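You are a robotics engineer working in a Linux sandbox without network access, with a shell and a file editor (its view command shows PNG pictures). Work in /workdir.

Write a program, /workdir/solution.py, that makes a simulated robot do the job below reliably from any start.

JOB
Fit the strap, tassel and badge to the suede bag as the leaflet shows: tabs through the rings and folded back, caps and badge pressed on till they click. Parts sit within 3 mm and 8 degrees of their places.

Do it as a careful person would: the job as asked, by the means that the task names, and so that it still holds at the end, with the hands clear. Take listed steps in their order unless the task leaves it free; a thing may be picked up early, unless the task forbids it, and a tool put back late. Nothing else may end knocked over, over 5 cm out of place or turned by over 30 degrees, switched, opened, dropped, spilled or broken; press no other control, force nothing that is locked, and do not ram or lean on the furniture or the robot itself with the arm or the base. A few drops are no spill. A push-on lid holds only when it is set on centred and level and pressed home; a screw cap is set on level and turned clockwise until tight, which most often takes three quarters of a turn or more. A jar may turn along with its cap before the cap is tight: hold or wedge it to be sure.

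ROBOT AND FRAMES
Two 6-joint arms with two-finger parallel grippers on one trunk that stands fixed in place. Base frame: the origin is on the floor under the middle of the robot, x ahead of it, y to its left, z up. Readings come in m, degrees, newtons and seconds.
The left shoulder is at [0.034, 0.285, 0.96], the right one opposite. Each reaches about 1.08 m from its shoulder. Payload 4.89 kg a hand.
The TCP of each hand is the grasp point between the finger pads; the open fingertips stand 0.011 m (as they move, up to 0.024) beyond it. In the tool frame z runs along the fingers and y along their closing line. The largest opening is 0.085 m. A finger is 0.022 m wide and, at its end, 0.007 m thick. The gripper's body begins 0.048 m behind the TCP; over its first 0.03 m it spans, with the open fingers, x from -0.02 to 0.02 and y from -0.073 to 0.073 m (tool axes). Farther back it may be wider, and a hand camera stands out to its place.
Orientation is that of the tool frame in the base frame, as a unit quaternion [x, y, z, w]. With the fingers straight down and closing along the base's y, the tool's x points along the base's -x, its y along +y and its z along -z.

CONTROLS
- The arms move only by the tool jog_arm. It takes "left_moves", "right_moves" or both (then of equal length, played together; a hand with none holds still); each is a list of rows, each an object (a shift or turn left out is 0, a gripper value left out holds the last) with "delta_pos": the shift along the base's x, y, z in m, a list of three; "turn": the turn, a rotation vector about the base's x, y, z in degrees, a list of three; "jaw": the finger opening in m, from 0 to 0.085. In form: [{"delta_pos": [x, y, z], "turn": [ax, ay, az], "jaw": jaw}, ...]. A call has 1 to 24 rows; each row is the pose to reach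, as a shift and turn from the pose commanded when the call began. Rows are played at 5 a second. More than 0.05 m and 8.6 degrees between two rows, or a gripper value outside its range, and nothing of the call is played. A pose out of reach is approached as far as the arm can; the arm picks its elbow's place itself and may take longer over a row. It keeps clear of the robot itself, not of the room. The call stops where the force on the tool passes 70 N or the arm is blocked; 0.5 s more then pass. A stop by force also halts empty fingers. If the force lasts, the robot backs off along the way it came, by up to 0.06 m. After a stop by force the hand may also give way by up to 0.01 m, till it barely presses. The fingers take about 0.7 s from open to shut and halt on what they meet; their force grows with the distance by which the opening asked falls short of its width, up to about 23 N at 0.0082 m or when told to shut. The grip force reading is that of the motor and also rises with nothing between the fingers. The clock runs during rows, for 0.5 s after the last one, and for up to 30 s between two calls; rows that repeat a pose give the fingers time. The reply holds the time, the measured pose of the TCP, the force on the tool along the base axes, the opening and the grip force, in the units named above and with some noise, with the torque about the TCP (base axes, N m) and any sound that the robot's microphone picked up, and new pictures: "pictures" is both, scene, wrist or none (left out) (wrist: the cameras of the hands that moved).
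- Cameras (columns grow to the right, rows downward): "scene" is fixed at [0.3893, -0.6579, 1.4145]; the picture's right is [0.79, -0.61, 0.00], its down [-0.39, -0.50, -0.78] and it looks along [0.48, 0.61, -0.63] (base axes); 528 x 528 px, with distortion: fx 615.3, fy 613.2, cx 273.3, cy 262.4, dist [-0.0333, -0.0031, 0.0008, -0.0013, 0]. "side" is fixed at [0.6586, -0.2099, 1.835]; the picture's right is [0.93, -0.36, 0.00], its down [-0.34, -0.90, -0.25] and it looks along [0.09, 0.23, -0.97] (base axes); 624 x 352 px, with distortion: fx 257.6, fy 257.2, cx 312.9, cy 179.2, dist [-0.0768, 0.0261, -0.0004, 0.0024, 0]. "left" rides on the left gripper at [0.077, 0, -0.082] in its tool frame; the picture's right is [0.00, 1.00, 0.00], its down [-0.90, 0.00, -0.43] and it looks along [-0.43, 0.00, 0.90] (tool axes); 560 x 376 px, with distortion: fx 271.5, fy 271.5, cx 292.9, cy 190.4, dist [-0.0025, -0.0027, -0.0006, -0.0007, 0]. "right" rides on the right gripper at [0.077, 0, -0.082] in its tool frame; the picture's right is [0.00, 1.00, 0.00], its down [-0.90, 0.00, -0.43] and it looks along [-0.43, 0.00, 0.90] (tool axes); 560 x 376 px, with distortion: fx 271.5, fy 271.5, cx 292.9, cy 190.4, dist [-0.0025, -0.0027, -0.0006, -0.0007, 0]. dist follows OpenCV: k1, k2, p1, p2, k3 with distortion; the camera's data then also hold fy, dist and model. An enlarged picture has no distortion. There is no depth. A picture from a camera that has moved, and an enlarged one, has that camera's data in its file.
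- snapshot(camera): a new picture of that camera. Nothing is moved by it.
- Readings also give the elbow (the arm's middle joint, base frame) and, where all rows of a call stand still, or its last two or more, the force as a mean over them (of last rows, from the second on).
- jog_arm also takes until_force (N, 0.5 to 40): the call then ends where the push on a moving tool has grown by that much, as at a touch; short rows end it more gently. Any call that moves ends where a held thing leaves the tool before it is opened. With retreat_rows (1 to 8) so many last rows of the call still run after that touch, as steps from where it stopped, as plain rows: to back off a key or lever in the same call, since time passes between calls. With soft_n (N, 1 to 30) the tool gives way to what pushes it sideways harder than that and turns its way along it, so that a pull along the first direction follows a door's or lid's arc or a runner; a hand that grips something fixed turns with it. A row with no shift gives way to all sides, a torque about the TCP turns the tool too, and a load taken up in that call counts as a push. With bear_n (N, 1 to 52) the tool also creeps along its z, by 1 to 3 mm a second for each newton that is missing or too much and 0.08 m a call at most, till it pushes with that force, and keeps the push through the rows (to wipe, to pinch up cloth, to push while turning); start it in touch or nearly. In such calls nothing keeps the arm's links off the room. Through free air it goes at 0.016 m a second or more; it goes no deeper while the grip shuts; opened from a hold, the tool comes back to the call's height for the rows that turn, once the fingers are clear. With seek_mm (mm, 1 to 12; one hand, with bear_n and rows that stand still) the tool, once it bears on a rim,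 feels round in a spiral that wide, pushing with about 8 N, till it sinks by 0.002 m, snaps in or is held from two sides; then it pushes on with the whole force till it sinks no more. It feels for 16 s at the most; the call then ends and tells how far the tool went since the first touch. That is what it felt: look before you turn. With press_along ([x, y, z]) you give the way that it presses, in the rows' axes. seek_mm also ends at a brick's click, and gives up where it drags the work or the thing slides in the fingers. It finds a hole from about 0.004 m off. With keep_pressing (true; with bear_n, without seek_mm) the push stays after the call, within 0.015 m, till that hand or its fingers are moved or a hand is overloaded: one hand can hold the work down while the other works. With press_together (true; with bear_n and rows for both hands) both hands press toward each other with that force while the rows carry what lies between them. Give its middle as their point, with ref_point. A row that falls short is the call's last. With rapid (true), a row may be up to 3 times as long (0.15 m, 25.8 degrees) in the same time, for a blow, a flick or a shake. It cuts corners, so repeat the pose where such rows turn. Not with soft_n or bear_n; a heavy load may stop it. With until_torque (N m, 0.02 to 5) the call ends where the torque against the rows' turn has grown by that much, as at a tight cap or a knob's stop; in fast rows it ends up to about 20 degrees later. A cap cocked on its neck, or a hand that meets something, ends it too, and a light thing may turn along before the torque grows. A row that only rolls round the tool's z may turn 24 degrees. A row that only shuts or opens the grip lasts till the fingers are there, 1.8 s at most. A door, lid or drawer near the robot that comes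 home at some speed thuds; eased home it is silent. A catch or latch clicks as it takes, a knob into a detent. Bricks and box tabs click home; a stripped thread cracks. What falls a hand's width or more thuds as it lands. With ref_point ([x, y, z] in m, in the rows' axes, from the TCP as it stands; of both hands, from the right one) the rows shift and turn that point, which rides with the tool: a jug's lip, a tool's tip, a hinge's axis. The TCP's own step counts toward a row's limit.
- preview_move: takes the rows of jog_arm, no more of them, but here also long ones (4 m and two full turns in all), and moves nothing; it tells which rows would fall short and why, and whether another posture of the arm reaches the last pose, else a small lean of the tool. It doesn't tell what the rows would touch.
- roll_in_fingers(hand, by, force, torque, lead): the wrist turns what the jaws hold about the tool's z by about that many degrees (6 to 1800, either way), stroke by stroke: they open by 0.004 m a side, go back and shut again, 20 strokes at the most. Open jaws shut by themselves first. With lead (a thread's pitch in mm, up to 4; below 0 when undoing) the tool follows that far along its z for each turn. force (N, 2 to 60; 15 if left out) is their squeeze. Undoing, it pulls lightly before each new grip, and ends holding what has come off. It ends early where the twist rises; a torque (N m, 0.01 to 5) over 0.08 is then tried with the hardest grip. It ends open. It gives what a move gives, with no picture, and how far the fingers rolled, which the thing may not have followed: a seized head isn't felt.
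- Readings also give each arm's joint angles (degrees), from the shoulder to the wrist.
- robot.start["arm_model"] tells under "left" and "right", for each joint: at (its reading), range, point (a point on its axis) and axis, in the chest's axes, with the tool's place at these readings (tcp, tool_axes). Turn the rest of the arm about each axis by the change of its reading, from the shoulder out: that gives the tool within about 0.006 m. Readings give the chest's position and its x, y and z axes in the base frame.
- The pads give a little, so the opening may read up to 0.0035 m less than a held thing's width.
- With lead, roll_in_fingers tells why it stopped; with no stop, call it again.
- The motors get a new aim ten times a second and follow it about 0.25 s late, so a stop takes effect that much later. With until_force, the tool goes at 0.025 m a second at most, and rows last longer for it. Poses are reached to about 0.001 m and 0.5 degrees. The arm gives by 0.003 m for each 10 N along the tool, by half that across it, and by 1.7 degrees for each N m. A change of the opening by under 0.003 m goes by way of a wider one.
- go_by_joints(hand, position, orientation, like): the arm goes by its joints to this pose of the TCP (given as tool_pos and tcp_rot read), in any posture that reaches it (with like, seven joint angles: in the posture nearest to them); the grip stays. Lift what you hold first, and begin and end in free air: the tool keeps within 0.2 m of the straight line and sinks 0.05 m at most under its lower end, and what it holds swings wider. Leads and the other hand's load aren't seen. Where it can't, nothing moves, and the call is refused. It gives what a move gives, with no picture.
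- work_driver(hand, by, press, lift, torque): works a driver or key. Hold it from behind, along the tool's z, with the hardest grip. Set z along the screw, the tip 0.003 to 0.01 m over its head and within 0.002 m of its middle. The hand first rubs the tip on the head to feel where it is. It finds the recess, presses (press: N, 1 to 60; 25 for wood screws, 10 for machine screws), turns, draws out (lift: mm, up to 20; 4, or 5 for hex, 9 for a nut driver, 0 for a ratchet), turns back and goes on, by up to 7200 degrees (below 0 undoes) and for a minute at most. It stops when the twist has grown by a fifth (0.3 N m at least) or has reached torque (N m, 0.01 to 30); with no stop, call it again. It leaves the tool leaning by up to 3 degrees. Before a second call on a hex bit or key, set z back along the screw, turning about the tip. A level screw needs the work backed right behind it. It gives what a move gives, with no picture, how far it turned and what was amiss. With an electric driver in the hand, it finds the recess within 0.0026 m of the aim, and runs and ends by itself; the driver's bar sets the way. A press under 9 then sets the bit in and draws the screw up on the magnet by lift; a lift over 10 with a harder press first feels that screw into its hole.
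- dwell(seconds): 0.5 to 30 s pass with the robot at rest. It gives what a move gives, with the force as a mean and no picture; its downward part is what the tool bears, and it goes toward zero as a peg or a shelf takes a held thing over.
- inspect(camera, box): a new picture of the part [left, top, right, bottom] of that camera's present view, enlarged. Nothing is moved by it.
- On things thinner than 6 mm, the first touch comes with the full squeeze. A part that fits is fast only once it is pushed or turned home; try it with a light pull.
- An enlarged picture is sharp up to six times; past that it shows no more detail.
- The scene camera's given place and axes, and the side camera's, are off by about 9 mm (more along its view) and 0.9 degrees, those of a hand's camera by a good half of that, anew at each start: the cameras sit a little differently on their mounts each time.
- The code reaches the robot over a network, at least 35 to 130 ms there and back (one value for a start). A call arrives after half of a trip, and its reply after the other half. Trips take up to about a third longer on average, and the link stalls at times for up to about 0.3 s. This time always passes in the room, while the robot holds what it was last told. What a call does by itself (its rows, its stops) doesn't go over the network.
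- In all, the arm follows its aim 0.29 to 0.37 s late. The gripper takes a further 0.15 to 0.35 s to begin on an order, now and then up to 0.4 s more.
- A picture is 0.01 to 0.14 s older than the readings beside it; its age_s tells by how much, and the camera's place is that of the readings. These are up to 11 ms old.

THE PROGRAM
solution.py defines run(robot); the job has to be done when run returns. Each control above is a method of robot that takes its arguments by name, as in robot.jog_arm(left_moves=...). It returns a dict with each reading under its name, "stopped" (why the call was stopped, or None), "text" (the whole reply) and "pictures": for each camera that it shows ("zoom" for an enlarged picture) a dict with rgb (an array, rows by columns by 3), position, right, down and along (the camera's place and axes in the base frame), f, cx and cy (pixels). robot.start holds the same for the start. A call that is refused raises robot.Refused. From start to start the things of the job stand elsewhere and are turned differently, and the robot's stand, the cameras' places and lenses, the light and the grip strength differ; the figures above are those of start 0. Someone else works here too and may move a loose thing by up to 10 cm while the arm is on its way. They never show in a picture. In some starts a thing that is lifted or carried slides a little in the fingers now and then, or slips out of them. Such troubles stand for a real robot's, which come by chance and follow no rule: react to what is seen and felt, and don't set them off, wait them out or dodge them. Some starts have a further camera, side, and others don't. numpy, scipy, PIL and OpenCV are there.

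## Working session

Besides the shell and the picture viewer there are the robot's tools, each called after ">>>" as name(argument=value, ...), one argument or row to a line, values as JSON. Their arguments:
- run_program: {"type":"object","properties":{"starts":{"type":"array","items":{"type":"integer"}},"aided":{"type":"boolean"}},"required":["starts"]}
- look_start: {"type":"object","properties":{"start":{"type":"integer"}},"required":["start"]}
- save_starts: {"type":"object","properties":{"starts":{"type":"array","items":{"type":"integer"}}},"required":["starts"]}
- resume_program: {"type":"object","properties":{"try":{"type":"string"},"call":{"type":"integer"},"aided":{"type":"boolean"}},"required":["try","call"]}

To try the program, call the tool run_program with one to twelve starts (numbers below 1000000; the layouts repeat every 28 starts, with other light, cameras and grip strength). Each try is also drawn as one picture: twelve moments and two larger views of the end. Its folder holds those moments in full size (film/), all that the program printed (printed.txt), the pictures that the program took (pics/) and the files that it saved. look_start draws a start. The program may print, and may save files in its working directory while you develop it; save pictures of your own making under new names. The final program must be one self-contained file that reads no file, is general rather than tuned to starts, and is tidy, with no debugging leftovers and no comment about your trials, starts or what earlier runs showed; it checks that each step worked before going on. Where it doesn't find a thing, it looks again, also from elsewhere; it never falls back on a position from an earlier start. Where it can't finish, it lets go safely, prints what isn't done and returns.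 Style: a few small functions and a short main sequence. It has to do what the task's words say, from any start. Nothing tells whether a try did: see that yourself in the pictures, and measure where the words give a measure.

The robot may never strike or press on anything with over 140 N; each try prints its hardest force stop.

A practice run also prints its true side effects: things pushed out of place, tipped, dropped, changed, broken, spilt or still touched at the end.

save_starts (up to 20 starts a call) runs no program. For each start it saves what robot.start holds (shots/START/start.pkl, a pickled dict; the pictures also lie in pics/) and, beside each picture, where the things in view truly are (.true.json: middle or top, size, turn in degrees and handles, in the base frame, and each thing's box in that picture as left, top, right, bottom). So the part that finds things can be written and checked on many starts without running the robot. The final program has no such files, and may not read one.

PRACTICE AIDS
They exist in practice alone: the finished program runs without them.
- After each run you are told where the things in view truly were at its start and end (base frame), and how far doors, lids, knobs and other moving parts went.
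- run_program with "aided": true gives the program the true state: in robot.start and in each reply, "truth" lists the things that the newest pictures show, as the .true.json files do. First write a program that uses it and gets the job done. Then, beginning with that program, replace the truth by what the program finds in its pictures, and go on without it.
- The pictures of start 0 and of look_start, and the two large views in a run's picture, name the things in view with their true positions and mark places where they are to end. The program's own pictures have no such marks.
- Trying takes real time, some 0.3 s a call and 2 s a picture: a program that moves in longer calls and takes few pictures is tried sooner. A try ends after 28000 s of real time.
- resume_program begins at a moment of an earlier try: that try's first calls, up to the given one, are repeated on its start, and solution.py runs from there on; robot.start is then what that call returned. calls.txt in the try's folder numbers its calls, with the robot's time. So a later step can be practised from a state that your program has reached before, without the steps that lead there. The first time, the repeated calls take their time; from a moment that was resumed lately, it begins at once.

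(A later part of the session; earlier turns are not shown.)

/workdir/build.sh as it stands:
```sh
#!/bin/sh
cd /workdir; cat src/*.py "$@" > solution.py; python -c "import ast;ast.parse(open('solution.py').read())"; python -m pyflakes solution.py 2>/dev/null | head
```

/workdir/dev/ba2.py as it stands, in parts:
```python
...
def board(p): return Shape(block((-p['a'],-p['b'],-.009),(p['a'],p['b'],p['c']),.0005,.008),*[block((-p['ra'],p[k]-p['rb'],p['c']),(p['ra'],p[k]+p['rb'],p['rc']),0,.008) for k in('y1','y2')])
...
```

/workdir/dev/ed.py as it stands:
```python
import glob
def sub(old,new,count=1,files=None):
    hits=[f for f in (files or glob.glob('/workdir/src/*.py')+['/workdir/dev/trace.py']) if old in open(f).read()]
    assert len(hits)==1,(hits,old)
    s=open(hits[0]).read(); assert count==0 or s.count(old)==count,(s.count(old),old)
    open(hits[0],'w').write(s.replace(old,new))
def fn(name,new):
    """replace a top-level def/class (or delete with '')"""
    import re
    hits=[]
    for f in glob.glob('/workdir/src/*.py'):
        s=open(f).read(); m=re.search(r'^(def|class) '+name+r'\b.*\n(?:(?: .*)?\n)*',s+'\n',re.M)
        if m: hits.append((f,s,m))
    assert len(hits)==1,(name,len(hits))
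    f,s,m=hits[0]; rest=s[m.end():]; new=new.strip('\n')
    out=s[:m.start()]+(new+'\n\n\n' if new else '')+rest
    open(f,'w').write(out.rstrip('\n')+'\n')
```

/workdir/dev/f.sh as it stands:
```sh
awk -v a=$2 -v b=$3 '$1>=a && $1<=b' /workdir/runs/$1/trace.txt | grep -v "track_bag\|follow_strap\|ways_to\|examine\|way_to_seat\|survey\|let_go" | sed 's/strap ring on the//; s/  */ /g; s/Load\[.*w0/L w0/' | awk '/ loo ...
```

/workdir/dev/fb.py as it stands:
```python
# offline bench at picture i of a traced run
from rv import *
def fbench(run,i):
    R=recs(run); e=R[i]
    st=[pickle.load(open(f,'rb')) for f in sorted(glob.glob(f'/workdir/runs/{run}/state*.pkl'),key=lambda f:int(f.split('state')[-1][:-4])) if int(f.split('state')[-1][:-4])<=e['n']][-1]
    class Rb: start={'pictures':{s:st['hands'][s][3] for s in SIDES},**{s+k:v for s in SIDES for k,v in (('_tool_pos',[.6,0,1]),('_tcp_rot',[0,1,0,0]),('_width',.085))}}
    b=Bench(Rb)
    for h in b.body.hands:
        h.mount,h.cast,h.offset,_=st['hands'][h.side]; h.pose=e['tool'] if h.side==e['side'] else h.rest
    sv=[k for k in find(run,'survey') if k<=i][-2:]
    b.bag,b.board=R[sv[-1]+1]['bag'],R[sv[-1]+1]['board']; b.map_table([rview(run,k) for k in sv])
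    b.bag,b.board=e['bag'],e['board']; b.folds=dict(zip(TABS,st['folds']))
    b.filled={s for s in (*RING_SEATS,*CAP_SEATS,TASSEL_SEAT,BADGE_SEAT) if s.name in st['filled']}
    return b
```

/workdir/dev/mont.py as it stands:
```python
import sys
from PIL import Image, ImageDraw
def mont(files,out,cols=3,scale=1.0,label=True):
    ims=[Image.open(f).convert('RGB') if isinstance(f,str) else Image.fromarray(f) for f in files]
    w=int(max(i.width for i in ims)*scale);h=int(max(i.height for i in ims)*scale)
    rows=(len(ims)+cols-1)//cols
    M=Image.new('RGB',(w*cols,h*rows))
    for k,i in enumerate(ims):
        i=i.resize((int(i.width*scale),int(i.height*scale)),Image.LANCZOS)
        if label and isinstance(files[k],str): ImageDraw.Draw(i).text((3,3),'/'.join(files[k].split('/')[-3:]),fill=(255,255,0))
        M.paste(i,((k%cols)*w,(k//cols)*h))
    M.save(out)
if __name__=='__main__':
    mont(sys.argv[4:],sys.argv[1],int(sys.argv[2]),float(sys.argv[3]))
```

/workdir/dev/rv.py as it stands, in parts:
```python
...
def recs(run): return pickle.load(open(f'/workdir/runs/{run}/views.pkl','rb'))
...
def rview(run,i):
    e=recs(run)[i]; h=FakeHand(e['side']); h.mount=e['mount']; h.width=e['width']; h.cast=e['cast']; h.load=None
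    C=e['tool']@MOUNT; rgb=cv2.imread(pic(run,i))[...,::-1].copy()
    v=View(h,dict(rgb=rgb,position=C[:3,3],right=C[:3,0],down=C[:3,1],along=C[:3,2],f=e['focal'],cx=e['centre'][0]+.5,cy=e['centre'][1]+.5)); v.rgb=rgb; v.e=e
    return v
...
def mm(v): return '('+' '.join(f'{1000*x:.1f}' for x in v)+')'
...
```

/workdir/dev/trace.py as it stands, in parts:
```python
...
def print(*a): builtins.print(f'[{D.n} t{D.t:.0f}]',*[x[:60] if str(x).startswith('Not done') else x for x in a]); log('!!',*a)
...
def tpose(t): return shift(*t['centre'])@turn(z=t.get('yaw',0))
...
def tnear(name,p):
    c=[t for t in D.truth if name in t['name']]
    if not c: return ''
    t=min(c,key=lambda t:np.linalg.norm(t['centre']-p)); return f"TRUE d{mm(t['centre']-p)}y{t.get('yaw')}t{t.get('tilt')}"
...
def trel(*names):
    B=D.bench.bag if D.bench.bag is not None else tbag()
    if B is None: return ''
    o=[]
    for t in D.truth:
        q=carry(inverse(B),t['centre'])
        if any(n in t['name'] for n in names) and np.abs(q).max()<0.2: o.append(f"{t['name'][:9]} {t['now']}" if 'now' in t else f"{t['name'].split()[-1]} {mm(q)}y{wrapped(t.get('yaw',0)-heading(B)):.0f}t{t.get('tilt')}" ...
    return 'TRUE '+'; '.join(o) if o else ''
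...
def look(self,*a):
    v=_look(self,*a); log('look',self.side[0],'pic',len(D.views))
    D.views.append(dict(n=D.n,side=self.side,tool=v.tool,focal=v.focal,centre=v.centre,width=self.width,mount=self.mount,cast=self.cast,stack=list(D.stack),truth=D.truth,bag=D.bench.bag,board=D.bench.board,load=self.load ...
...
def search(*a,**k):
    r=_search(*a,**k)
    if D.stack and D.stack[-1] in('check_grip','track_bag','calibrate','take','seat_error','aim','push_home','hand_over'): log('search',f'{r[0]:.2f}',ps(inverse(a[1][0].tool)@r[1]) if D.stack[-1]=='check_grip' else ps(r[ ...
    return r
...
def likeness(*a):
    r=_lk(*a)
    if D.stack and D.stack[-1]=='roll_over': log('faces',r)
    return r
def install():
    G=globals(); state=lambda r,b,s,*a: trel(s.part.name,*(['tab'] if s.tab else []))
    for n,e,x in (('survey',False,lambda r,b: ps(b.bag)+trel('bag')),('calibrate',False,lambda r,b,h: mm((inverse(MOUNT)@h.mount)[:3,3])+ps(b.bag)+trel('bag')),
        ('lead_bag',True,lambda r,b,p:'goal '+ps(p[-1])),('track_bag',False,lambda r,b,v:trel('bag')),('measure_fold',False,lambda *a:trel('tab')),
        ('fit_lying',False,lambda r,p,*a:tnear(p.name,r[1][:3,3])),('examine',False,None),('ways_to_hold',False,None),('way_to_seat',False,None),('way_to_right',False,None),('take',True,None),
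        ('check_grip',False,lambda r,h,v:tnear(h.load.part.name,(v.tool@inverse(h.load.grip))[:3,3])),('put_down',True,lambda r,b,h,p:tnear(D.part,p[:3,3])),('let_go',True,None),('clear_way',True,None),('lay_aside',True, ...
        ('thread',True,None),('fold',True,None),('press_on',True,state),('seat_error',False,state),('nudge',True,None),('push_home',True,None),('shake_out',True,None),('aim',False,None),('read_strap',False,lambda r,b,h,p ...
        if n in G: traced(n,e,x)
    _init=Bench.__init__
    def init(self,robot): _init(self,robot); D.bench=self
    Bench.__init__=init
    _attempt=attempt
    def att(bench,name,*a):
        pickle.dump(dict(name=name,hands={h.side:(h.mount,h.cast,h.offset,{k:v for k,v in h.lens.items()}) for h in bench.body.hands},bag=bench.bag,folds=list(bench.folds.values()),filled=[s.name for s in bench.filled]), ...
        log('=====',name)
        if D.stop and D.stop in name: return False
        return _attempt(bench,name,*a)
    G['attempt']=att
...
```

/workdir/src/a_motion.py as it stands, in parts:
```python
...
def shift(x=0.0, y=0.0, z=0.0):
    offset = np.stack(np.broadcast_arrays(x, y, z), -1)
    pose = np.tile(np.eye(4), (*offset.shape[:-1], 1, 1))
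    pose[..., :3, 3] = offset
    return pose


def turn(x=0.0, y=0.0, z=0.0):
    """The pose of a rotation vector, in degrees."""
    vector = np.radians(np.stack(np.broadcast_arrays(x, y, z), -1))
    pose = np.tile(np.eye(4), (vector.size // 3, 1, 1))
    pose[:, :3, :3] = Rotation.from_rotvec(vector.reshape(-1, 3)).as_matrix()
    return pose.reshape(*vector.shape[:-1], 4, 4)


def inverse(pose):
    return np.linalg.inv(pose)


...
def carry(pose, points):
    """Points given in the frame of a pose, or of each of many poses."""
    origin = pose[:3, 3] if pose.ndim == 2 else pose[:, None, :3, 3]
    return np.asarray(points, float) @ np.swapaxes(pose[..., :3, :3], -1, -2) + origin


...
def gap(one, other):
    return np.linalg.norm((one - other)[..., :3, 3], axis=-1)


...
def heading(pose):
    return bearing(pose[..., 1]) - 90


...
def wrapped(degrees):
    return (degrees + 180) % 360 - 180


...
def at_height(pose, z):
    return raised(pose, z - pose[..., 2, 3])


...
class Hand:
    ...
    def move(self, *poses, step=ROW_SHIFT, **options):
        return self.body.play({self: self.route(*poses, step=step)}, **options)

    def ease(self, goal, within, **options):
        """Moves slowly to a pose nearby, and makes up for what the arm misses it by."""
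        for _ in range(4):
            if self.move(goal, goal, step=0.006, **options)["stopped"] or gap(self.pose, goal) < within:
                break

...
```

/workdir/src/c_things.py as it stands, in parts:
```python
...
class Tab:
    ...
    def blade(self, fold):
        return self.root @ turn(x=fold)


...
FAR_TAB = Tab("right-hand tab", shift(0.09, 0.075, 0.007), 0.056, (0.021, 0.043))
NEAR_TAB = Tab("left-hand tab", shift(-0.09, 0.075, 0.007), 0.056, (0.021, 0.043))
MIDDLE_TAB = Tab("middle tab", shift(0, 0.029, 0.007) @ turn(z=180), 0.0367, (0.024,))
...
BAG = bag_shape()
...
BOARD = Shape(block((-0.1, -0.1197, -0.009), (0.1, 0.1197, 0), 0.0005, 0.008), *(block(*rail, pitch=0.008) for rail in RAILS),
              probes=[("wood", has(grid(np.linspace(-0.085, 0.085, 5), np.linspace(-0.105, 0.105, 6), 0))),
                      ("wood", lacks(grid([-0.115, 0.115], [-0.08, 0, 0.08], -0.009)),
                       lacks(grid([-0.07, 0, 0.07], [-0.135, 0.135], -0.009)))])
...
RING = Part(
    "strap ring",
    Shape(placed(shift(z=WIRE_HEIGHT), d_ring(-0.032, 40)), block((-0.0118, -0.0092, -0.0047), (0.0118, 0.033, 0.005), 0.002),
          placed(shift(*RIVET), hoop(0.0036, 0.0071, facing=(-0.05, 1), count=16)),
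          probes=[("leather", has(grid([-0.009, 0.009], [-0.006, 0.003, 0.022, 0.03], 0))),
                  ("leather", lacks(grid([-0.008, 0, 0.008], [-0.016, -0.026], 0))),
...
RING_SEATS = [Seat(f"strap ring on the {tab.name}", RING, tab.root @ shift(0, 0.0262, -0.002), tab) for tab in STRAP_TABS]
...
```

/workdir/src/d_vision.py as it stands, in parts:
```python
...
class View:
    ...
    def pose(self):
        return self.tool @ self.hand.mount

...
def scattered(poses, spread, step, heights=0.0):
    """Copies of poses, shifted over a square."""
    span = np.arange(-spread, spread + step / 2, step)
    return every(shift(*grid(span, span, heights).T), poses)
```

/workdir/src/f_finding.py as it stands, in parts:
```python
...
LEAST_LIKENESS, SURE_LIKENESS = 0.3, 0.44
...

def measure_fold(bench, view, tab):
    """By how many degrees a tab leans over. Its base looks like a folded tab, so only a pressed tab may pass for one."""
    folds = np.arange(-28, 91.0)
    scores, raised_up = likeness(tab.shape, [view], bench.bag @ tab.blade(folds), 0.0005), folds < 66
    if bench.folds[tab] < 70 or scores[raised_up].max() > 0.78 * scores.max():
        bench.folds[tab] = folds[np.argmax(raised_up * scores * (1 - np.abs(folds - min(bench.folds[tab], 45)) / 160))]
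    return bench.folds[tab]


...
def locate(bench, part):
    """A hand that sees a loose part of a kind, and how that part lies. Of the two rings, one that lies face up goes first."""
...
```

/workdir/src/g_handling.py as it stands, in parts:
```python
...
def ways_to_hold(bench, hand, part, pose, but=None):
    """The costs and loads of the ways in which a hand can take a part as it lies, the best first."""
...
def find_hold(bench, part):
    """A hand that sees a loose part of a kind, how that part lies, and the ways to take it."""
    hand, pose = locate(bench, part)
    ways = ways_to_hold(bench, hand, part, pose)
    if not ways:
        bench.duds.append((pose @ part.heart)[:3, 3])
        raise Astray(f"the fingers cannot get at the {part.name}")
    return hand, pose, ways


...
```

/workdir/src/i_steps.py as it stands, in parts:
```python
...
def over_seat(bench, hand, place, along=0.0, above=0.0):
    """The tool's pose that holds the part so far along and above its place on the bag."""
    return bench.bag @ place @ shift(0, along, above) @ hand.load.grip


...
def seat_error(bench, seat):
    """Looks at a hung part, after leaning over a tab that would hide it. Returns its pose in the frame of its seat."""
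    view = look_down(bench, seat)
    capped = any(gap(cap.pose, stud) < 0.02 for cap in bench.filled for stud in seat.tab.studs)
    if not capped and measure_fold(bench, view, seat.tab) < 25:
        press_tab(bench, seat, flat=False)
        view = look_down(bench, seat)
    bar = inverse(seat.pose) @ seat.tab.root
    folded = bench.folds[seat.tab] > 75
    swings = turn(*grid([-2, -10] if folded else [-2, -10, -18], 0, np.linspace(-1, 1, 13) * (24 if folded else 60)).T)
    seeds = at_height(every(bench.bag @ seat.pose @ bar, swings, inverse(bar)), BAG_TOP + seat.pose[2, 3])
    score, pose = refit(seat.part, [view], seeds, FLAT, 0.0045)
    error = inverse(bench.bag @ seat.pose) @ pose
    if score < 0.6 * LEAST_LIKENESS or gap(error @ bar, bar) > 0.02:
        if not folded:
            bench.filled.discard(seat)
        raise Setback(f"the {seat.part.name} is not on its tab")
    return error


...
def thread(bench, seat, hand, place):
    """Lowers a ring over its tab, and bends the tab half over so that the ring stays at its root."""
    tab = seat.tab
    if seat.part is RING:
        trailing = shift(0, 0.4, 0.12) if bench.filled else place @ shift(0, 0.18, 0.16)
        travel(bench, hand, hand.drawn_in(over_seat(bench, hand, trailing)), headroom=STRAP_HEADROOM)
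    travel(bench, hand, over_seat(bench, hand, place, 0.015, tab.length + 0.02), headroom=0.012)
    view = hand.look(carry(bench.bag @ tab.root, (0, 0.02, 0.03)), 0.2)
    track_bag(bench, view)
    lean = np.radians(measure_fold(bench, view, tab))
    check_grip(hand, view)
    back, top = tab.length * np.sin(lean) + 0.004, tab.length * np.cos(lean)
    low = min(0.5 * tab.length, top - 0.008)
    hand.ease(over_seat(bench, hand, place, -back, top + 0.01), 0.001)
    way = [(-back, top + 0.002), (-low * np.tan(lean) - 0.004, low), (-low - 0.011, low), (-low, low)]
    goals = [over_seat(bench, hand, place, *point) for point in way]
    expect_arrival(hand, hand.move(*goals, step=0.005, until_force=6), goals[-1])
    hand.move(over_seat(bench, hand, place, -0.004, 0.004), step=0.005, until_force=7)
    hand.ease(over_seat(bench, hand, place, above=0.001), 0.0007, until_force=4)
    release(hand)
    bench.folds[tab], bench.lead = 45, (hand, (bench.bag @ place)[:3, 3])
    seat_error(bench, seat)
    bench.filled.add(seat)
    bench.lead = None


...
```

```bash
cd /workdir/dev && sh f.sh 027_start93 160 174 175;  sh f.sh 027_start93 241 383 175 | grep -v "search\|way_to\|fit_lying"; python rv.py 3 0.9 027_start93:79,80,81,85,100,109
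```

```text
p79 160 t248 search 0.37 (16.2 -0.2 22.6)y90.0t173
160 t248 search 0.39 (16.2 -0.2 22.6)y89.7t172
160 t248 check_grip TRUE d(-0.2 0.6 -2.5)y-49.0t25
160 t248 faces [0.5314 0.244 ]
160 t248 roll_over 23.856687956514293
160 t248 > thread left-hand tab left (-90.0 101.2 5.0)y0.0t0
p80 164 t258 search 0.53 (773.2 19.3 796.0)y-0.2t0
164 t258 measure_fold 0.000 TRUE left leat 0.2; middle le -0.1; right lea 50.3
164 t258 search 0.42 (16.2 -0.0 22.6)y90.0t173
164 t258 search 0.44 (16.2 -0.0 22.6)y-269.9t172
164 t258 check_grip TRUE d(-0.3 1.0 -2.2)y-1.0t2
168 t267 . l (682.8 124.9 836.0) F [0.7, -0.2, 0.5] w 0.0238 stopped in row 7 (left hand): F
169 t268 . l (682.9 124.9 836.0) F [0.5, -0.3, -0.3] w 0.0238 stopped in row 2 (left hand): F
p81 173 t272 search 0.48 (773.2 19.4 796.0)y-0.4t0
173 t272 measure_fold 41.000 TRUE left leat 40.9; middle le -0.1; right lea 50.4
173 t272 search 0.10 (693.2 113.3 801.0)y-13.0t18
173 t272 !! hang the strap: the strap ring is not on its tab
241 t382 measure_fold 49.000 TRUE right lea 48.4; middle le -0.1; left leat -22.0
241 t382 seat_error (-0.7 -0.7 0.0)y-1.6t18 TRUE ring (89.3 101.4 4.0)y-3t11; right lea 48.4; middle le -0.1; left leat -22.0
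241 t382 !! hang the strap: no loose strap ring is to be seen
p119 p120 p121 259 t409 read_strap left-hand tab None TRUE R
262 t424 measure_fold 49.000 TRUE right lea 48.4; middle le -0.1; left leat -22.0
262 t424 seat_error (-0.8 -0.7 0.0)y-1.6t18 TRUE ring (89.2 101.2 4.0)y-3t11; right lea 48.4; middle le -0.1; left leat -22.0
262 t424 > take left (863.1 120.3 801.0)y-2.0t18 L w0.024]
271 t435 . l (864.3 139.1 819.4) F [-0.9, -0.1, 0.1] w 0.0243
271 t435 > shake_out left
273 t443 > thread right-hand tab left (90.0 101.2 5.0)y0.0t0
276 t447 measure_fold 4.000 TRUE right lea 3.7; middle le -0.1; left leat -22.0
276 t447 check_grip TRUE d(0.8 0.9 -1.0)y0.0t7
286 t462 measure_fold 52.000 TRUE right lea 51.4; middle le -0.1; left leat -22.1
286 t462 seat_error (-0.1 -0.0 0.0)y-0.5t10 TRUE ring (90.1 101.0 4.0)y-1t10; right lea 51.4; middle le -0.1; left leat -22.1
286 t462 !! hang the strap: the strap is too tangled to follow
p131 p132 p133 302 t487 read_strap left-hand tab (86, '(236.1 127.5 -41.0)') TRUE L
302 t487 > take left (904.8 329.4 745.0)y-122.3t0 L w0.024]
308 t505 . l (917.0 321.5 765.1) F [-0.8, -0.4, 0.3] w 0.0239
308 t505 > thread left-hand tab left (-90.0 101.2 5.0)y0.0t0
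311 t513 measure_fold 65.000 TRUE left leat -22.2; middle le -0.1; right lea 51.5
311 t513 check_grip TRUE d(-0.0 -0.1 -0.0)y-1.0t0
312 t517 . l (683.7 75.6 872.4) F [-4.9, -17.6, 33.4] w 0.0239
313 t518 . l (683.3 86.1 839.3) F [0.0, -9.9, 5.2] w 0.0259
314 t520 . l (683.1 86.4 848.5) F [-3.7, 2.9, -5.8] w 0.025
315 t521 . l (682.5 81.8 856.5) F [-1.3, 5.2, -6.6] w 0.025
316 t522 . l (682.5 80.7 854.7) F [0.3, -1.5, -2.2] w 0.025 stopped in row 3 (left hand): F
316 t522 !! hang the strap: the left hand did not get through: stopped in row 3 (left hand): the force on the tool changed by as much as was asked; the commanded pose now lies
316 t522 > lay_aside left
316 t522 > put_down left (766.0 206.0 745.2)y12.3t0
318 t527 . l (763.3 221.2 768.4) F [-0.2, -1.0, 0.6] w 0.0244 stopped in row 3 (left hand): F
319 t528 . l (763.4 221.2 768.3) F [-0.3, -0.6, -0.1] w 0.0242 stopped in row 2 (left hand): F
321 t531 put_down TRUE d(-0.0 -1.0 -0.2)y13.0t0
p141 p142 p143 335 t553 read_strap left-hand tab (118, '(95.0 341.5 -42.7)') TRUE L
335 t553 > take left (766.1 205.3 745.0)y13.0t0 L w0.024]
343 t572 . l (762.7 220.6 765.0) F [0.4, 0.2, 0.0] w 0.0239
343 t572 > thread left-hand tab left (-90.0 101.2 5.0)y0.0t0
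346 t578 measure_fold 65.000 TRUE left leat -20.8; middle le 0.5; right lea 52.0
346 t578 check_grip TRUE d(-0.3 -0.5 -0.1)y3.0t1
347 t582 . l (672.4 59.3 867.2) F [-0.6, -19.2, 25.5] w 0.0239
348 t583 . l (671.0 77.2 841.7) F [2.5, -0.5, 0.7] w 0.0239
351 t590 . l (667.9 119.3 825.3) F [-0.3, 0.0, 0.9] w 0.0239 heard: click
357 t595 measure_fold 46.000 TRUE left leat 90.0; middle le 0.5; right lea 52.0
357 t595 seat_error (-1.7 3.9 -0.0)y10.3t18 TRUE ring (-92.0 105.2 9.0)y6t36; ring (94.9 110.9 5.0)y-11t13; left leat 90.0; middle le 0.5; right lea 52.0
359 t597 measure_fold 65.000 TRUE left leat 90.0; middle le 0.5; right lea 52.0
359 t597 seat_error (-1.9 -6.0 -0.0)y14.4t18 TRUE ring (-92.5 94.4 9.0)y6t36; ring (94.4 101.5 5.0)y-11t13; left leat 90.0; middle le 0.5; right lea 52.0
p148 p149 p150 365 t607 read_strap left-hand tab (32, '(1.7 294.1 -41.5)') TRUE L
365 t607 > spread_strap left-hand tab
368 t622 . l (772.6 319.6 767.9) F [0.8, -0.2, -0.7] w 0.0015
373 t632 measure_fold 52.000 TRUE right lea 52.0; middle le 0.5; left leat 90.0
373 t632 seat_error (2.2 -3.7 0.0)y-0.3t18 TRUE ring (-99.0 133.6 -26.0)y2t47; ring (92.5 97.8 5.0)y-1t14; right lea 52.0; middle le 0.5; left leat 90.0
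p152 p153 p154 379 t642 read_strap right-hand tab (-24, '(-6.0 322.9 -44.3)') TRUE R
379 t642 ===== fold the right-hand tab
379 t642 > fold right-hand tab
382 t656 measure_fold 53.000 TRUE right lea 52.0; middle le 0.5; left leat 90.0
382 t656 seat_error (2.4 -4.0 0.0)y-0.4t18 TRUE ring (-98.7 133.7 -26.0)y2t47; ring (92.6 97.3 5.0)y-1t14; right lea 52.0; middle le 0.5; left leat 90.0
382 t656 > nudge right-hand tab (2.4 -4.0 0.0)y-0.4t18
382 t656 !! fold the right-hand tab: the fingers cannot get at the strap ring
```

View /workdir/v/a.png

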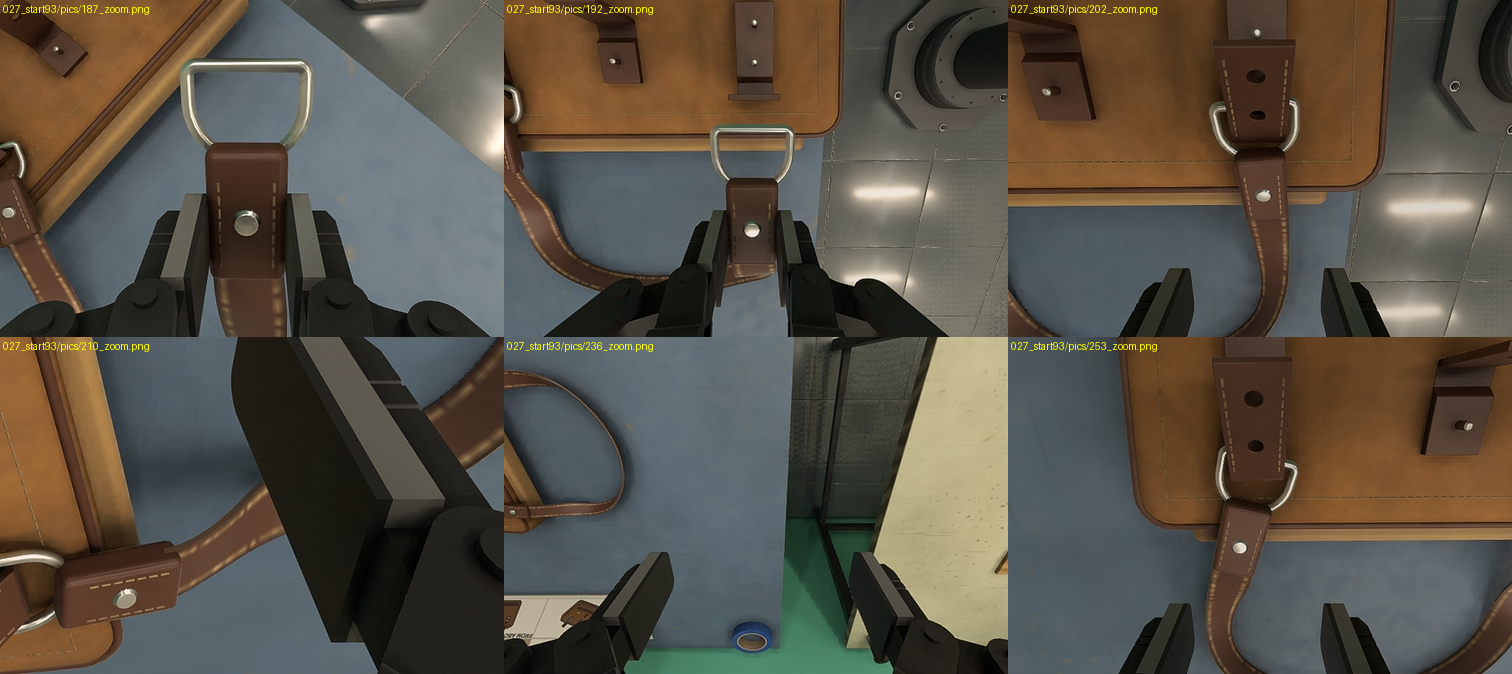

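```bash
cd /workdir/dev && cat > w5.py <<'E'
from rv import *
run='027_start93'; R=recs(run); ims=[]
for i,e in enumerate(R):
    if e['n'] in (311,346,357,359):
        v=rview(run,i); B=R[i+1]['bag'] if e['n']>350 else e['bag']; B=search(BAG,[v],scattered(B@turn(z=[-3,0,3]),.01,.002),(0.01,0.01,0,0,0,3),.002,.0004)[1]
        f=np.arange(-28,91.); s=likeness(NEAR_TAB.shape,[v],B@NEAR_TAB.blade(f),.0005)
        pk=np.flatnonzero(s==ndimage.maximum_filter(s,9)); print(i,[(int(f[k]),round(float(s[k]),2)) for k in pk])
        ims.append(v.rgb)
cv2.imwrite('/workdir/v/a.png',np.vstack([np.hstack(ims[k:k+2]) for k in (0,2)])[...,::-1])
E
python w5.py
```

```text
135 [(-21, 0.23), (15, 0.16), (21, 0.13), (30, 0.13), (38, 0.13), (68, 0.23), (90, 0.35)]
145 [(-20, 0.26), (13, 0.18), (19, 0.14), (28, 0.12), (36, 0.14), (49, 0.16), (57, 0.17), (66, 0.22), (90, 0.36)]
146 [(-28, 0.13), (-21, 0.14), (-10, 0.15), (4, 0.07), (17, 0.55), (29, 0.08), (38, 0.11), (51, 0.1), (70, 0.42), (89, 0.39)]
147 [(-28, 0.11), (-20, 0.13), (-11, 0.16), (20, 0.23), (37, 0.17), (47, 0.12), (53, 0.12), (90, 0.63)]
```

View /workdir/v/a.png

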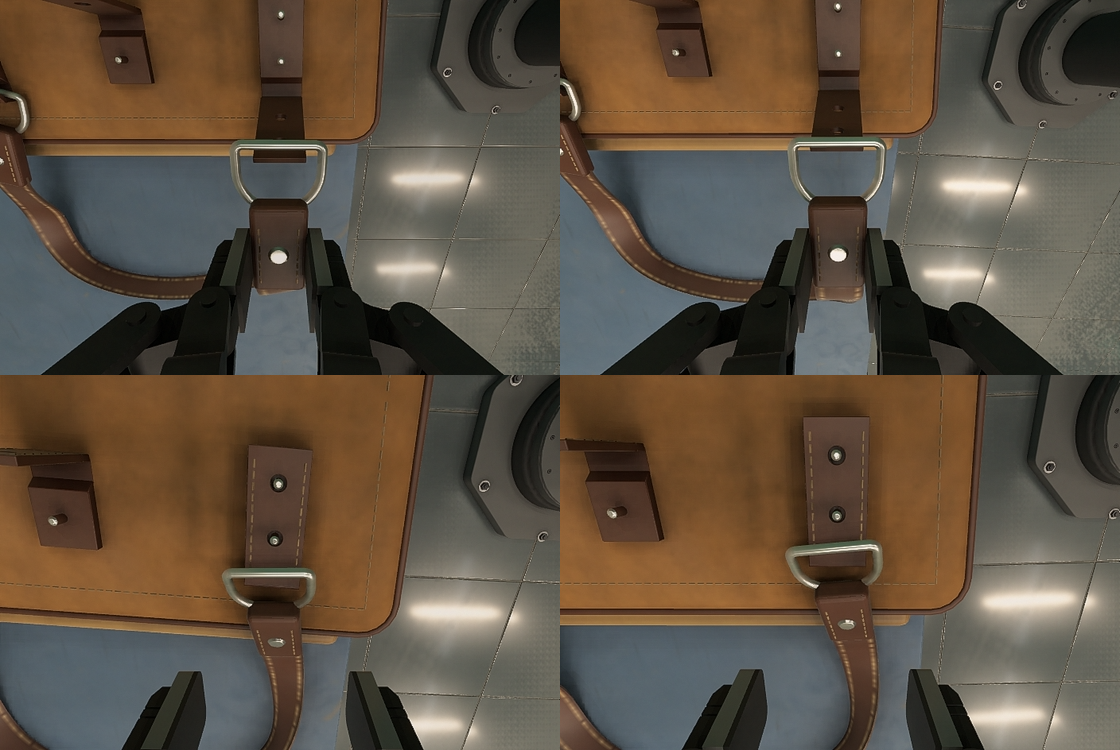

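```bash
cd /workdir/dev && cat > e1.py <<'E'
from ed import *
sub('''    lean = np.radians(measure_fold(bench, view, tab))
''','''    bench.folds[tab] = 0
    lean = np.radians(measure_fold(bench, view, tab))
''')
sub('''    hand.ease(over_seat(bench, hand, place, -back, top + 0.01), 0.001)
    way = [(-back, top + 0.002), (-low * np.tan(lean) - 0.004, low), (-low - 0.011, low), (-low, low)]
''','''    hand.ease(over_seat(bench, hand, place, -back, top + 0.01), 0.001, until_force=5)
    way = [(-back, top + 0.002), (-low * np.tan(lean) - 0.004, low), (-low - 0.011, low), (-low, low),
           (-0.004, 0.009 if seat.part is RING else 0.004)]
''')
sub('''    hand.move(over_seat(bench, hand, place, -0.004, 0.004), step=0.005, until_force=7)
''','')
sub("[-2, -10] if folded else [-2, -10, -18]","[-2, -8] if folded else [-2, -10, -14]")
E
python e1.py; cat > w6.py <<'E'
from fb import *
b=fbench('027_start46',58); b.folds={FAR_TAB:50,NEAR_TAB:50,MIDDLE_TAB:0}
for seat in RING_SEATS:
    bar=inverse(seat.pose)@seat.tab.root
    for yaw in (-60,-30,0,30,60):
        o=[]
        for dy in (-.008,-.003,0,.004):
          for t in (-10,-14):
            P=shift(y=dy)@at_height(b.bag@seat.pose@bar@turn(t,0,yaw)@inverse(bar),.801)
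            w=ways_to_hold(b,b.body.left,RING,P,seat); o.append((len(w),round(float(w[0][0]),1) if w else None))
        print(yaw,o)
E
python w6.py; sh f.sh 027_start90 340 440 150 | grep -v "search\|way_to" | awk '!/fit_lying 0\.[012]/' | head -40;  sh f.sh 027_start96 100 130 170 | grep -v "search\|way_to" | head -14
```

```text
-60 [(8, 1.2), (0, None), (8, 1.2), (0, None), (8, 1.2), (0, None), (12, 1.2), (0, None)]
-30 [(32, 0.9), (0, None), (38, 0.9), (0, None), (46, 0.9), (4, 4.2), (52, 0.9), (8, 1.7)]
0 [(54, 0.8), (12, 1.0), (88, 0.8), (22, 1.0), (154, 0.8), (44, 1.0), (314, 0.8), (178, 1.0)]
30 [(32, 0.9), (0, None), (38, 0.9), (0, None), (46, 0.9), (4, 4.1), (54, 0.9), (8, 1.6)]
60 [(8, 1.2), (0, None), (8, 1.2), (0, None), (8, 1.2), (0, None), (12, 1.2), (0, None)]
-60 [(8, 1.2), (0, None), (8, 1.2), (0, None), (8, 1.2), (0, None), (12, 1.2), (0, None)]
-30 [(34, 0.9), (0, None), (38, 0.9), (0, None), (46, 0.9), (4, 4.2), (48, 0.9), (8, 1.7)]
0 [(54, 0.8), (14, 1.0), (94, 0.8), (24, 1.0), (168, 0.8), (50, 1.0), (352, 0.8), (208, 1.0)]
30 [(34, 0.9), (0, None), (36, 0.9), (0, None), (46, 0.9), (4, 4.2), (48, 0.9), (8, 1.7)]
60 [(8, 1.2), (0, None), (8, 1.2), (0, None), (8, 1.2), (0, None), (10, 1.2), (0, None)]
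341 t567 . r (730.6 -51.2 828.2) F [0.7, -0.2, -0.2] w 0.0222 stopped in row 20 (right hand): F
342 t569 press_tab 90
342 t569 ===== press on the cap of the middle tab
342 t569 > press_on cap 1 of the middle tab
p119 p120 345 t572 fit_lying 0.373 (926.9 -549.9 745.0)y-255.2t0 TRUE d(-2.9 -0.1 0.0)y152.0t0
p122 348 t578 fit_lying 0.505 (924.6 -549.6 745.0)y-82.6t0 TRUE d(-0.6 -0.4 -0.0)y152.0t0
348 t578 !! press on the cap of the middle tab: the fingers cannot get at the cap
p123 p124 353 t584 > press_on cap 1 of the middle tab
p139 p140 372 t600 fit_lying 0.395 (615.1 103.7 747.0)y-177.5t86 TRUE d(23.9 -153.7 63.0)y-86.0t0
423 t637 !! press on the cap of the middle tab: no loose cap is to be seen
p184 p185 428 t644 > press_on cap 1 of the middle tab
p186 p187 431 t649 fit_lying 0.526 (924.5 -549.7 745.0)y-134.6t0 TRUE d(-0.5 -0.3 -0.0)y152.0t0
p188 433 t651 fit_lying 0.517 (924.3 -549.7 745.0)y-266.8t0 TRUE d(-0.3 -0.3 -0.0)y152.0t0
433 t651 > take right (924.3 -549.7 745.0)y-266.8t0 L w0.0136]
440 t661 . r (931.0 -547.4 765.2) F [-0.2, -0.3, -0.9] w 0.0136
102 t175 . l (650.1 206.5 821.0) F [-0.9, -0.2, 1.7] w 0.0241
102 t175 > shake_out left
104 t184 > thread left-hand tab left (-90.0 101.2 5.0)y0.0t0
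107 t188 measure_fold 1.000 TRUE left leat 0.9; middle le -0.9; right lea 0.0
107 t188 check_grip TRUE d(-0.5 0.4 -1.2)y-9.0t1
115 t202 measure_fold 52.000 TRUE left leat 51.3; middle le -0.9; right lea 0.0
115 t202 seat_error (-0.3 1.3 0.0)y2.5t10 TRUE ring (-89.9 102.3 6.0)y1t7; left leat 51.3; middle le -0.9; right lea 0.0
115 t202 !! hang the strap: the fingers cannot get at the strap ring
p52 p53 p54 p55 123 t210 fit_lying 0.239 (673.6 229.6 753.2)y-0.8t152 TRUE d(-24.6 -36.6 48.8)y-8.0t7
p56 124 t210 fit_lying 0.366 (1091.1 -12.3 753.0)y-169.2t45 TRUE d(-442.1 205.3 49.0)y-8.0t7
p57 125 t210 fit_lying 0.593 (858.2 531.1 744.6)y-198.7t2 TRUE d(-1.2 -2.1 0.4)y161.0t0
p58 127 t217 fit_lying 0.591 (857.3 529.3 745.0)y-199.6t0 TRUE d(-0.3 -0.3 -0.0)y161.0t0
```

```bash
cd /workdir/dev && python - <<'E'
from ed import *
sub("[-2, -8] if folded else [-2, -10, -14]","[-2, -10]")
E
cat > w7.py <<'E'
from fb import *
import os
for run in sorted(os.listdir('/workdir/runs')):
    if run[:3] not in('026','027'): continue
    R=recs(run); T=[t for e in R for t in e['truth'] if 'board' in t['name']]
    if not T: continue
    T=T[0]; seen=[]
    for e in R:
        if e['board'] is not None and (not seen or gap(seen[-1],e['board'])>0): seen.append(e['board'])
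    print(run,' '.join(f"{mm((B[:3,3]-T['centre'])[:2])}{wrapped(heading(B)-T['yaw']):.0f}" for B in seen[:7]))
    if run=='027_start90': print([mm(carry(inverse(B),(.9245,-.5497,.745))) for B in seen+[tpose(T)]])
E
python w7.py; python rv.py 2 1 027_start90:122,124
```

```text
026_start20 (7.1 4.4)1 (-0.1 0.9)0 (0.2 1.1)0 (1.3 1.0)0 (-0.1 1.2)0
026_start28 (0.9 0.6)0 (4.6 -0.0)0 (2.2 3.4)0 (1.5 3.8)0
026_start42 (2.8 0.1)-0 (1.3 0.4)0 (1.6 0.5)0 (1.0 0.7)0 (1.2 0.7)0
026_start60 (-1.0 6.9)-1 (2.8 -1.1)0 (3.0 -0.5)0 (3.5 -1.9)0
026_start63 (2.9 -7.5)-1 (2.7 -1.3)-0 (2.7 -1.0)-0 (2.3 -1.3)-0
026_start66 (7.7 -3.5)0 (1.4 0.0)0 (1.6 0.2)0 (1.3 -0.0)-0 (1.4 0.1)0 (1.7 0.1)0 (1.8 0.4)0
026_start67 (12.3 -2.9)0 (1.6 -0.1)-0 (1.6 -0.2)-0 (1.9 -0.3)-0 (3.7 0.4)-0
026_start8 (11.3 7.1)0 (6.0 1.1)-1 (6.1 1.1)-1 (6.0 1.0)-1 (6.0 0.6)-1
027_start43 (-1.5 -1.5)1 (2.0 -1.1)-0 (2.5 -1.1)-0 (2.4 -1.4)-0 (1.7 -1.4)-0
027_start44 (-0.7 -0.1)-0 (2.5 -0.3)1 (2.5 -0.3)1 (2.5 -0.4)1
027_start45 (4.9 1.7)0 (5.8 1.3)-0 (5.9 1.5)-0 (5.9 1.4)-0
027_start46 (9.5 -0.1)0 (3.2 0.7)-0 (3.1 0.7)-0 (3.0 0.7)-0 (2.9 0.6)-0 (3.0 0.7)-0 (2.9 0.7)-0
027_start85 (-0.5 -5.0)-0 (2.4 0.8)0 (2.4 0.8)0 (2.4 1.0)0
027_start86 (3.6 0.1)-1 (0.0 -1.7)-1 (0.1 -1.6)-1 (0.5 -1.6)-1 (0.3 -1.3)-1 (0.4 -1.4)-1
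027_start87 (6.2 3.6)0 (5.0 1.3)0 (5.1 1.4)0 (4.7 1.7)0
027_start89 (-1.8 4.2)0 (4.1 -0.1)-0 (4.2 -0.1)-0 (3.9 -0.4)-0 (4.0 -0.2)-0 (3.9 -0.1)-0 (3.9 -0.2)-0
027_start90 (5.4 1.2)-1 (5.2 -2.5)0 (5.4 -2.4)0 (5.2 -2.1)0 (5.7 -3.0)0 (5.1 -2.3)0 (5.4 -2.2)0
['(43.1 124.8 -4.0)', '(41.4 125.2 -4.0)', '(41.5 124.9 -4.0)', '(42.0 125.1 -4.0)', '(41.0 124.8 -4.0)', '(41.8 125.1 -4.0)', '(41.9 124.8 -4.0)', '(45.0 129.7 -4.0)']
027_start93 (-1.6 -1.5)-1 (4.3 -1.6)-1 (4.5 -1.5)-1 (4.7 -1.7)-1 (4.6 -1.5)-1 (4.7 -1.5)-1 (4.6 -1.5)-1
027_start96 (-9.3 -3.4)-0 (1.5 1.3)0 (1.6 1.5)0 (1.7 1.4)0 (1.7 1.4)0 (1.6 1.4)0 (1.5 1.5)0
027_start97 (4.3 5.4)-0 (3.6 -0.3)0 (3.6 -0.2)0 (3.7 -0.5)0 (4.0 -0.4)0 (4.0 -0.4)0 (4.0 -0.4)0
```

View /workdir/v/a.png

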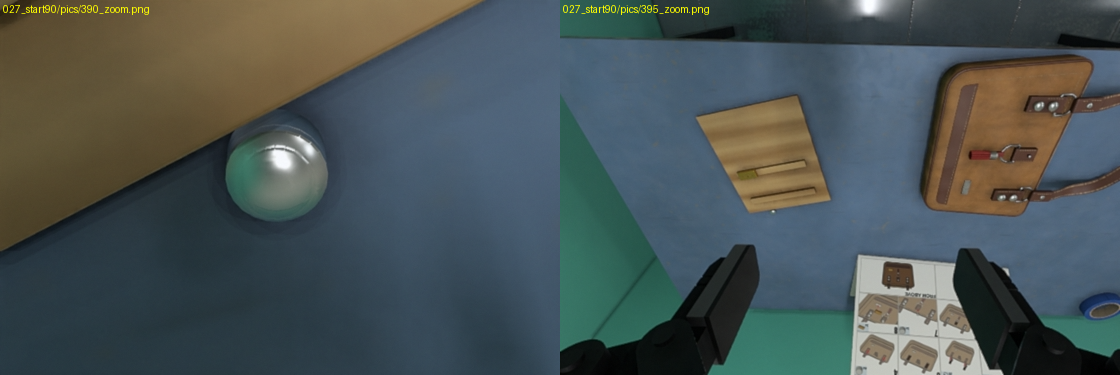

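```bash
cd /workdir/dev && cat > e1.py <<'E'
from ed import *
sub('''def measure_fold(''','''def track_board(bench, view):
    """Brings the board's pose up to date, if a view shows enough of it."""
    score, pose = search(BOARD, [view], scattered(bench.board, 0.008, 0.002), (0.004, 0.004, 0, 0, 0, 1), 0.002, 0.0005)
    if score > LEAST_LIKENESS:
        bench.board = pose


def measure_fold(''')
sub('''    hand, pose = locate(bench, part)
''','''    hand, pose = locate(bench, part)
    if gap(pose, bench.board) < 0.18:
        track_board(bench, hand.look())
''')
sub("('track_bag',False,lambda r,b,v:trel('bag')),","('track_bag',False,lambda r,b,v:trel('bag')),('track_board',False,lambda r,b,v:tnear('board',b.board[:3,3])),")
sub("in('check_grip','track_bag',","in('check_grip','track_bag','track_board',")
E
python e1.py; sh f.sh 027_start86 312 375 170 | grep -v "way_to" | awk '!/fit_lying 0\.[012]/' | head -60
```

```text
p104 312 t515 fit_lying 0.527 (667.8 -436.3 752.2)y47.6t1 TRUE d(0.2 -0.7 3.8)y49.0t0
312 t515 > take right (667.8 -436.3 752.2)y47.6t1 L w0.0155]
p105 314 t520 search 0.44 (668.5 -437.7 752.2)y49.1t1
318 t526 . r (658.2 -428.0 774.4) F [-0.1, -0.2, 0.6] w 0.0157
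318 t526 > thread tassel right (-0.0 -7.0 7.0)y-180.0t0
319 t530 . r (690.5 -296.6 814.8) F [0.3, 0.0, 0.2] w 0.0002 stopped in row 14 (right hand): the held thing left the tool; the commanded pose is now the measured one
319 t530 !! hang the tassel: the tassel slipped out of the fingers
p106 p107 p108 p109 327 t538 fit_lying 0.483 (680.0 -352.6 756.0)y-11.4t0 TRUE d(0.0 0.6 -0.0)y-9.0t0
p110 329 t540 fit_lying 0.532 (679.6 -352.0 754.5)y-9.9t4 TRUE d(0.4 0.0 1.5)y-9.0t0
p111 331 t544 fit_lying 0.537 (679.8 -351.9 754.2)y-10.1t3 TRUE d(0.2 -0.1 1.8)y-9.0t0
331 t544 > take right (679.8 -351.9 754.2)y-10.1t3 L w0.0155]
p112 333 t550 search 0.55 (679.8 -352.6 754.2)y-9.4t3
340 t559 . r (681.8 -338.8 774.5) F [0.0, 0.1, 0.7] w 0.0157
340 t559 > thread tassel right (-0.0 -7.0 7.0)y-180.0t0
p113 342 t564 search 0.47 (747.0 -40.6 796.0)y-0.9t0
342 t564 measure_fold 4.000 TRUE middle le 0.1; right lea 90.0; left leat 90.0
342 t564 search 0.25 (13.7 0.1 20.2)y-269.9t177
342 t564 search 0.29 (11.9 0.3 19.0)y-268.6t179
342 t564 check_grip TRUE d(-0.3 -0.1 2.6)y179.0t7
345 t571 . r (747.5 -36.1 840.9) F [-0.2, 0.1, -0.8] w 0.0149 stopped in row 15 (right hand): F
345 t571 !! hang the tassel: the right hand did not get through: stopped in row 15 (right hand): the force on the tool changed by as much as was asked; the commanded pose
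345 t571 > lay_aside right
345 t571 > put_down right (748.0 -218.0 747.3)y-194.7t0
346 t573 . r (745.7 -156.1 840.7) F [-0.8, -0.2, 0.2] w 0.0001 stopped in row 8 (right hand): the held thing left the tool; the commanded pose is now the measured one
346 t573 !! hang the tassel: the tassel slipped out of the fingers
p114 p115 p116 p117 p118 356 t586 fit_lying 0.387 (752.4 -69.4 803.0)y-185.8t0 TRUE d(-3.4 0.4 0.0)y173.0t0
p119 358 t591 fit_lying 0.534 (748.3 -70.1 804.3)y-188.6t6 TRUE d(0.7 1.1 -1.3)y173.0t0
p120 360 t594 fit_lying 0.537 (749.2 -69.7 802.3)y-188.3t5 TRUE d(-0.2 0.7 0.7)y173.0t0
360 t594 > take right (749.2 -69.7 802.3)y-188.3t5 L w0.0155]
p121 363 t601 search 0.58 (749.7 -68.8 802.3)y-188.4t5
368 t608 . r (747.2 -83.1 823.6) F [0.1, 0.0, -0.3] w 0.0157
368 t608 > thread tassel right (-0.0 -7.0 7.0)y-180.0t0
p122 370 t610 search 0.42 (746.9 -40.5 796.0)y-0.9t0
370 t610 measure_fold 49.000 TRUE middle le 49.5; right lea 90.0; left leat 90.0
370 t610 search 0.33 (14.9 0.7 21.6)y-270.0t175
370 t610 search 0.36 (15.2 0.2 21.8)y-269.1t177
370 t610 check_grip TRUE d(-1.1 -0.4 1.0)y180.0t5
374 t618 . r (745.6 -63.2 826.4) F [0.9, 0.2, 0.1] w 0.0157 stopped in row 2 (right hand): F
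```

```bash
cd /workdir; ./build.sh dev/trace.py dev/x.py
```

```text
(no output)
```

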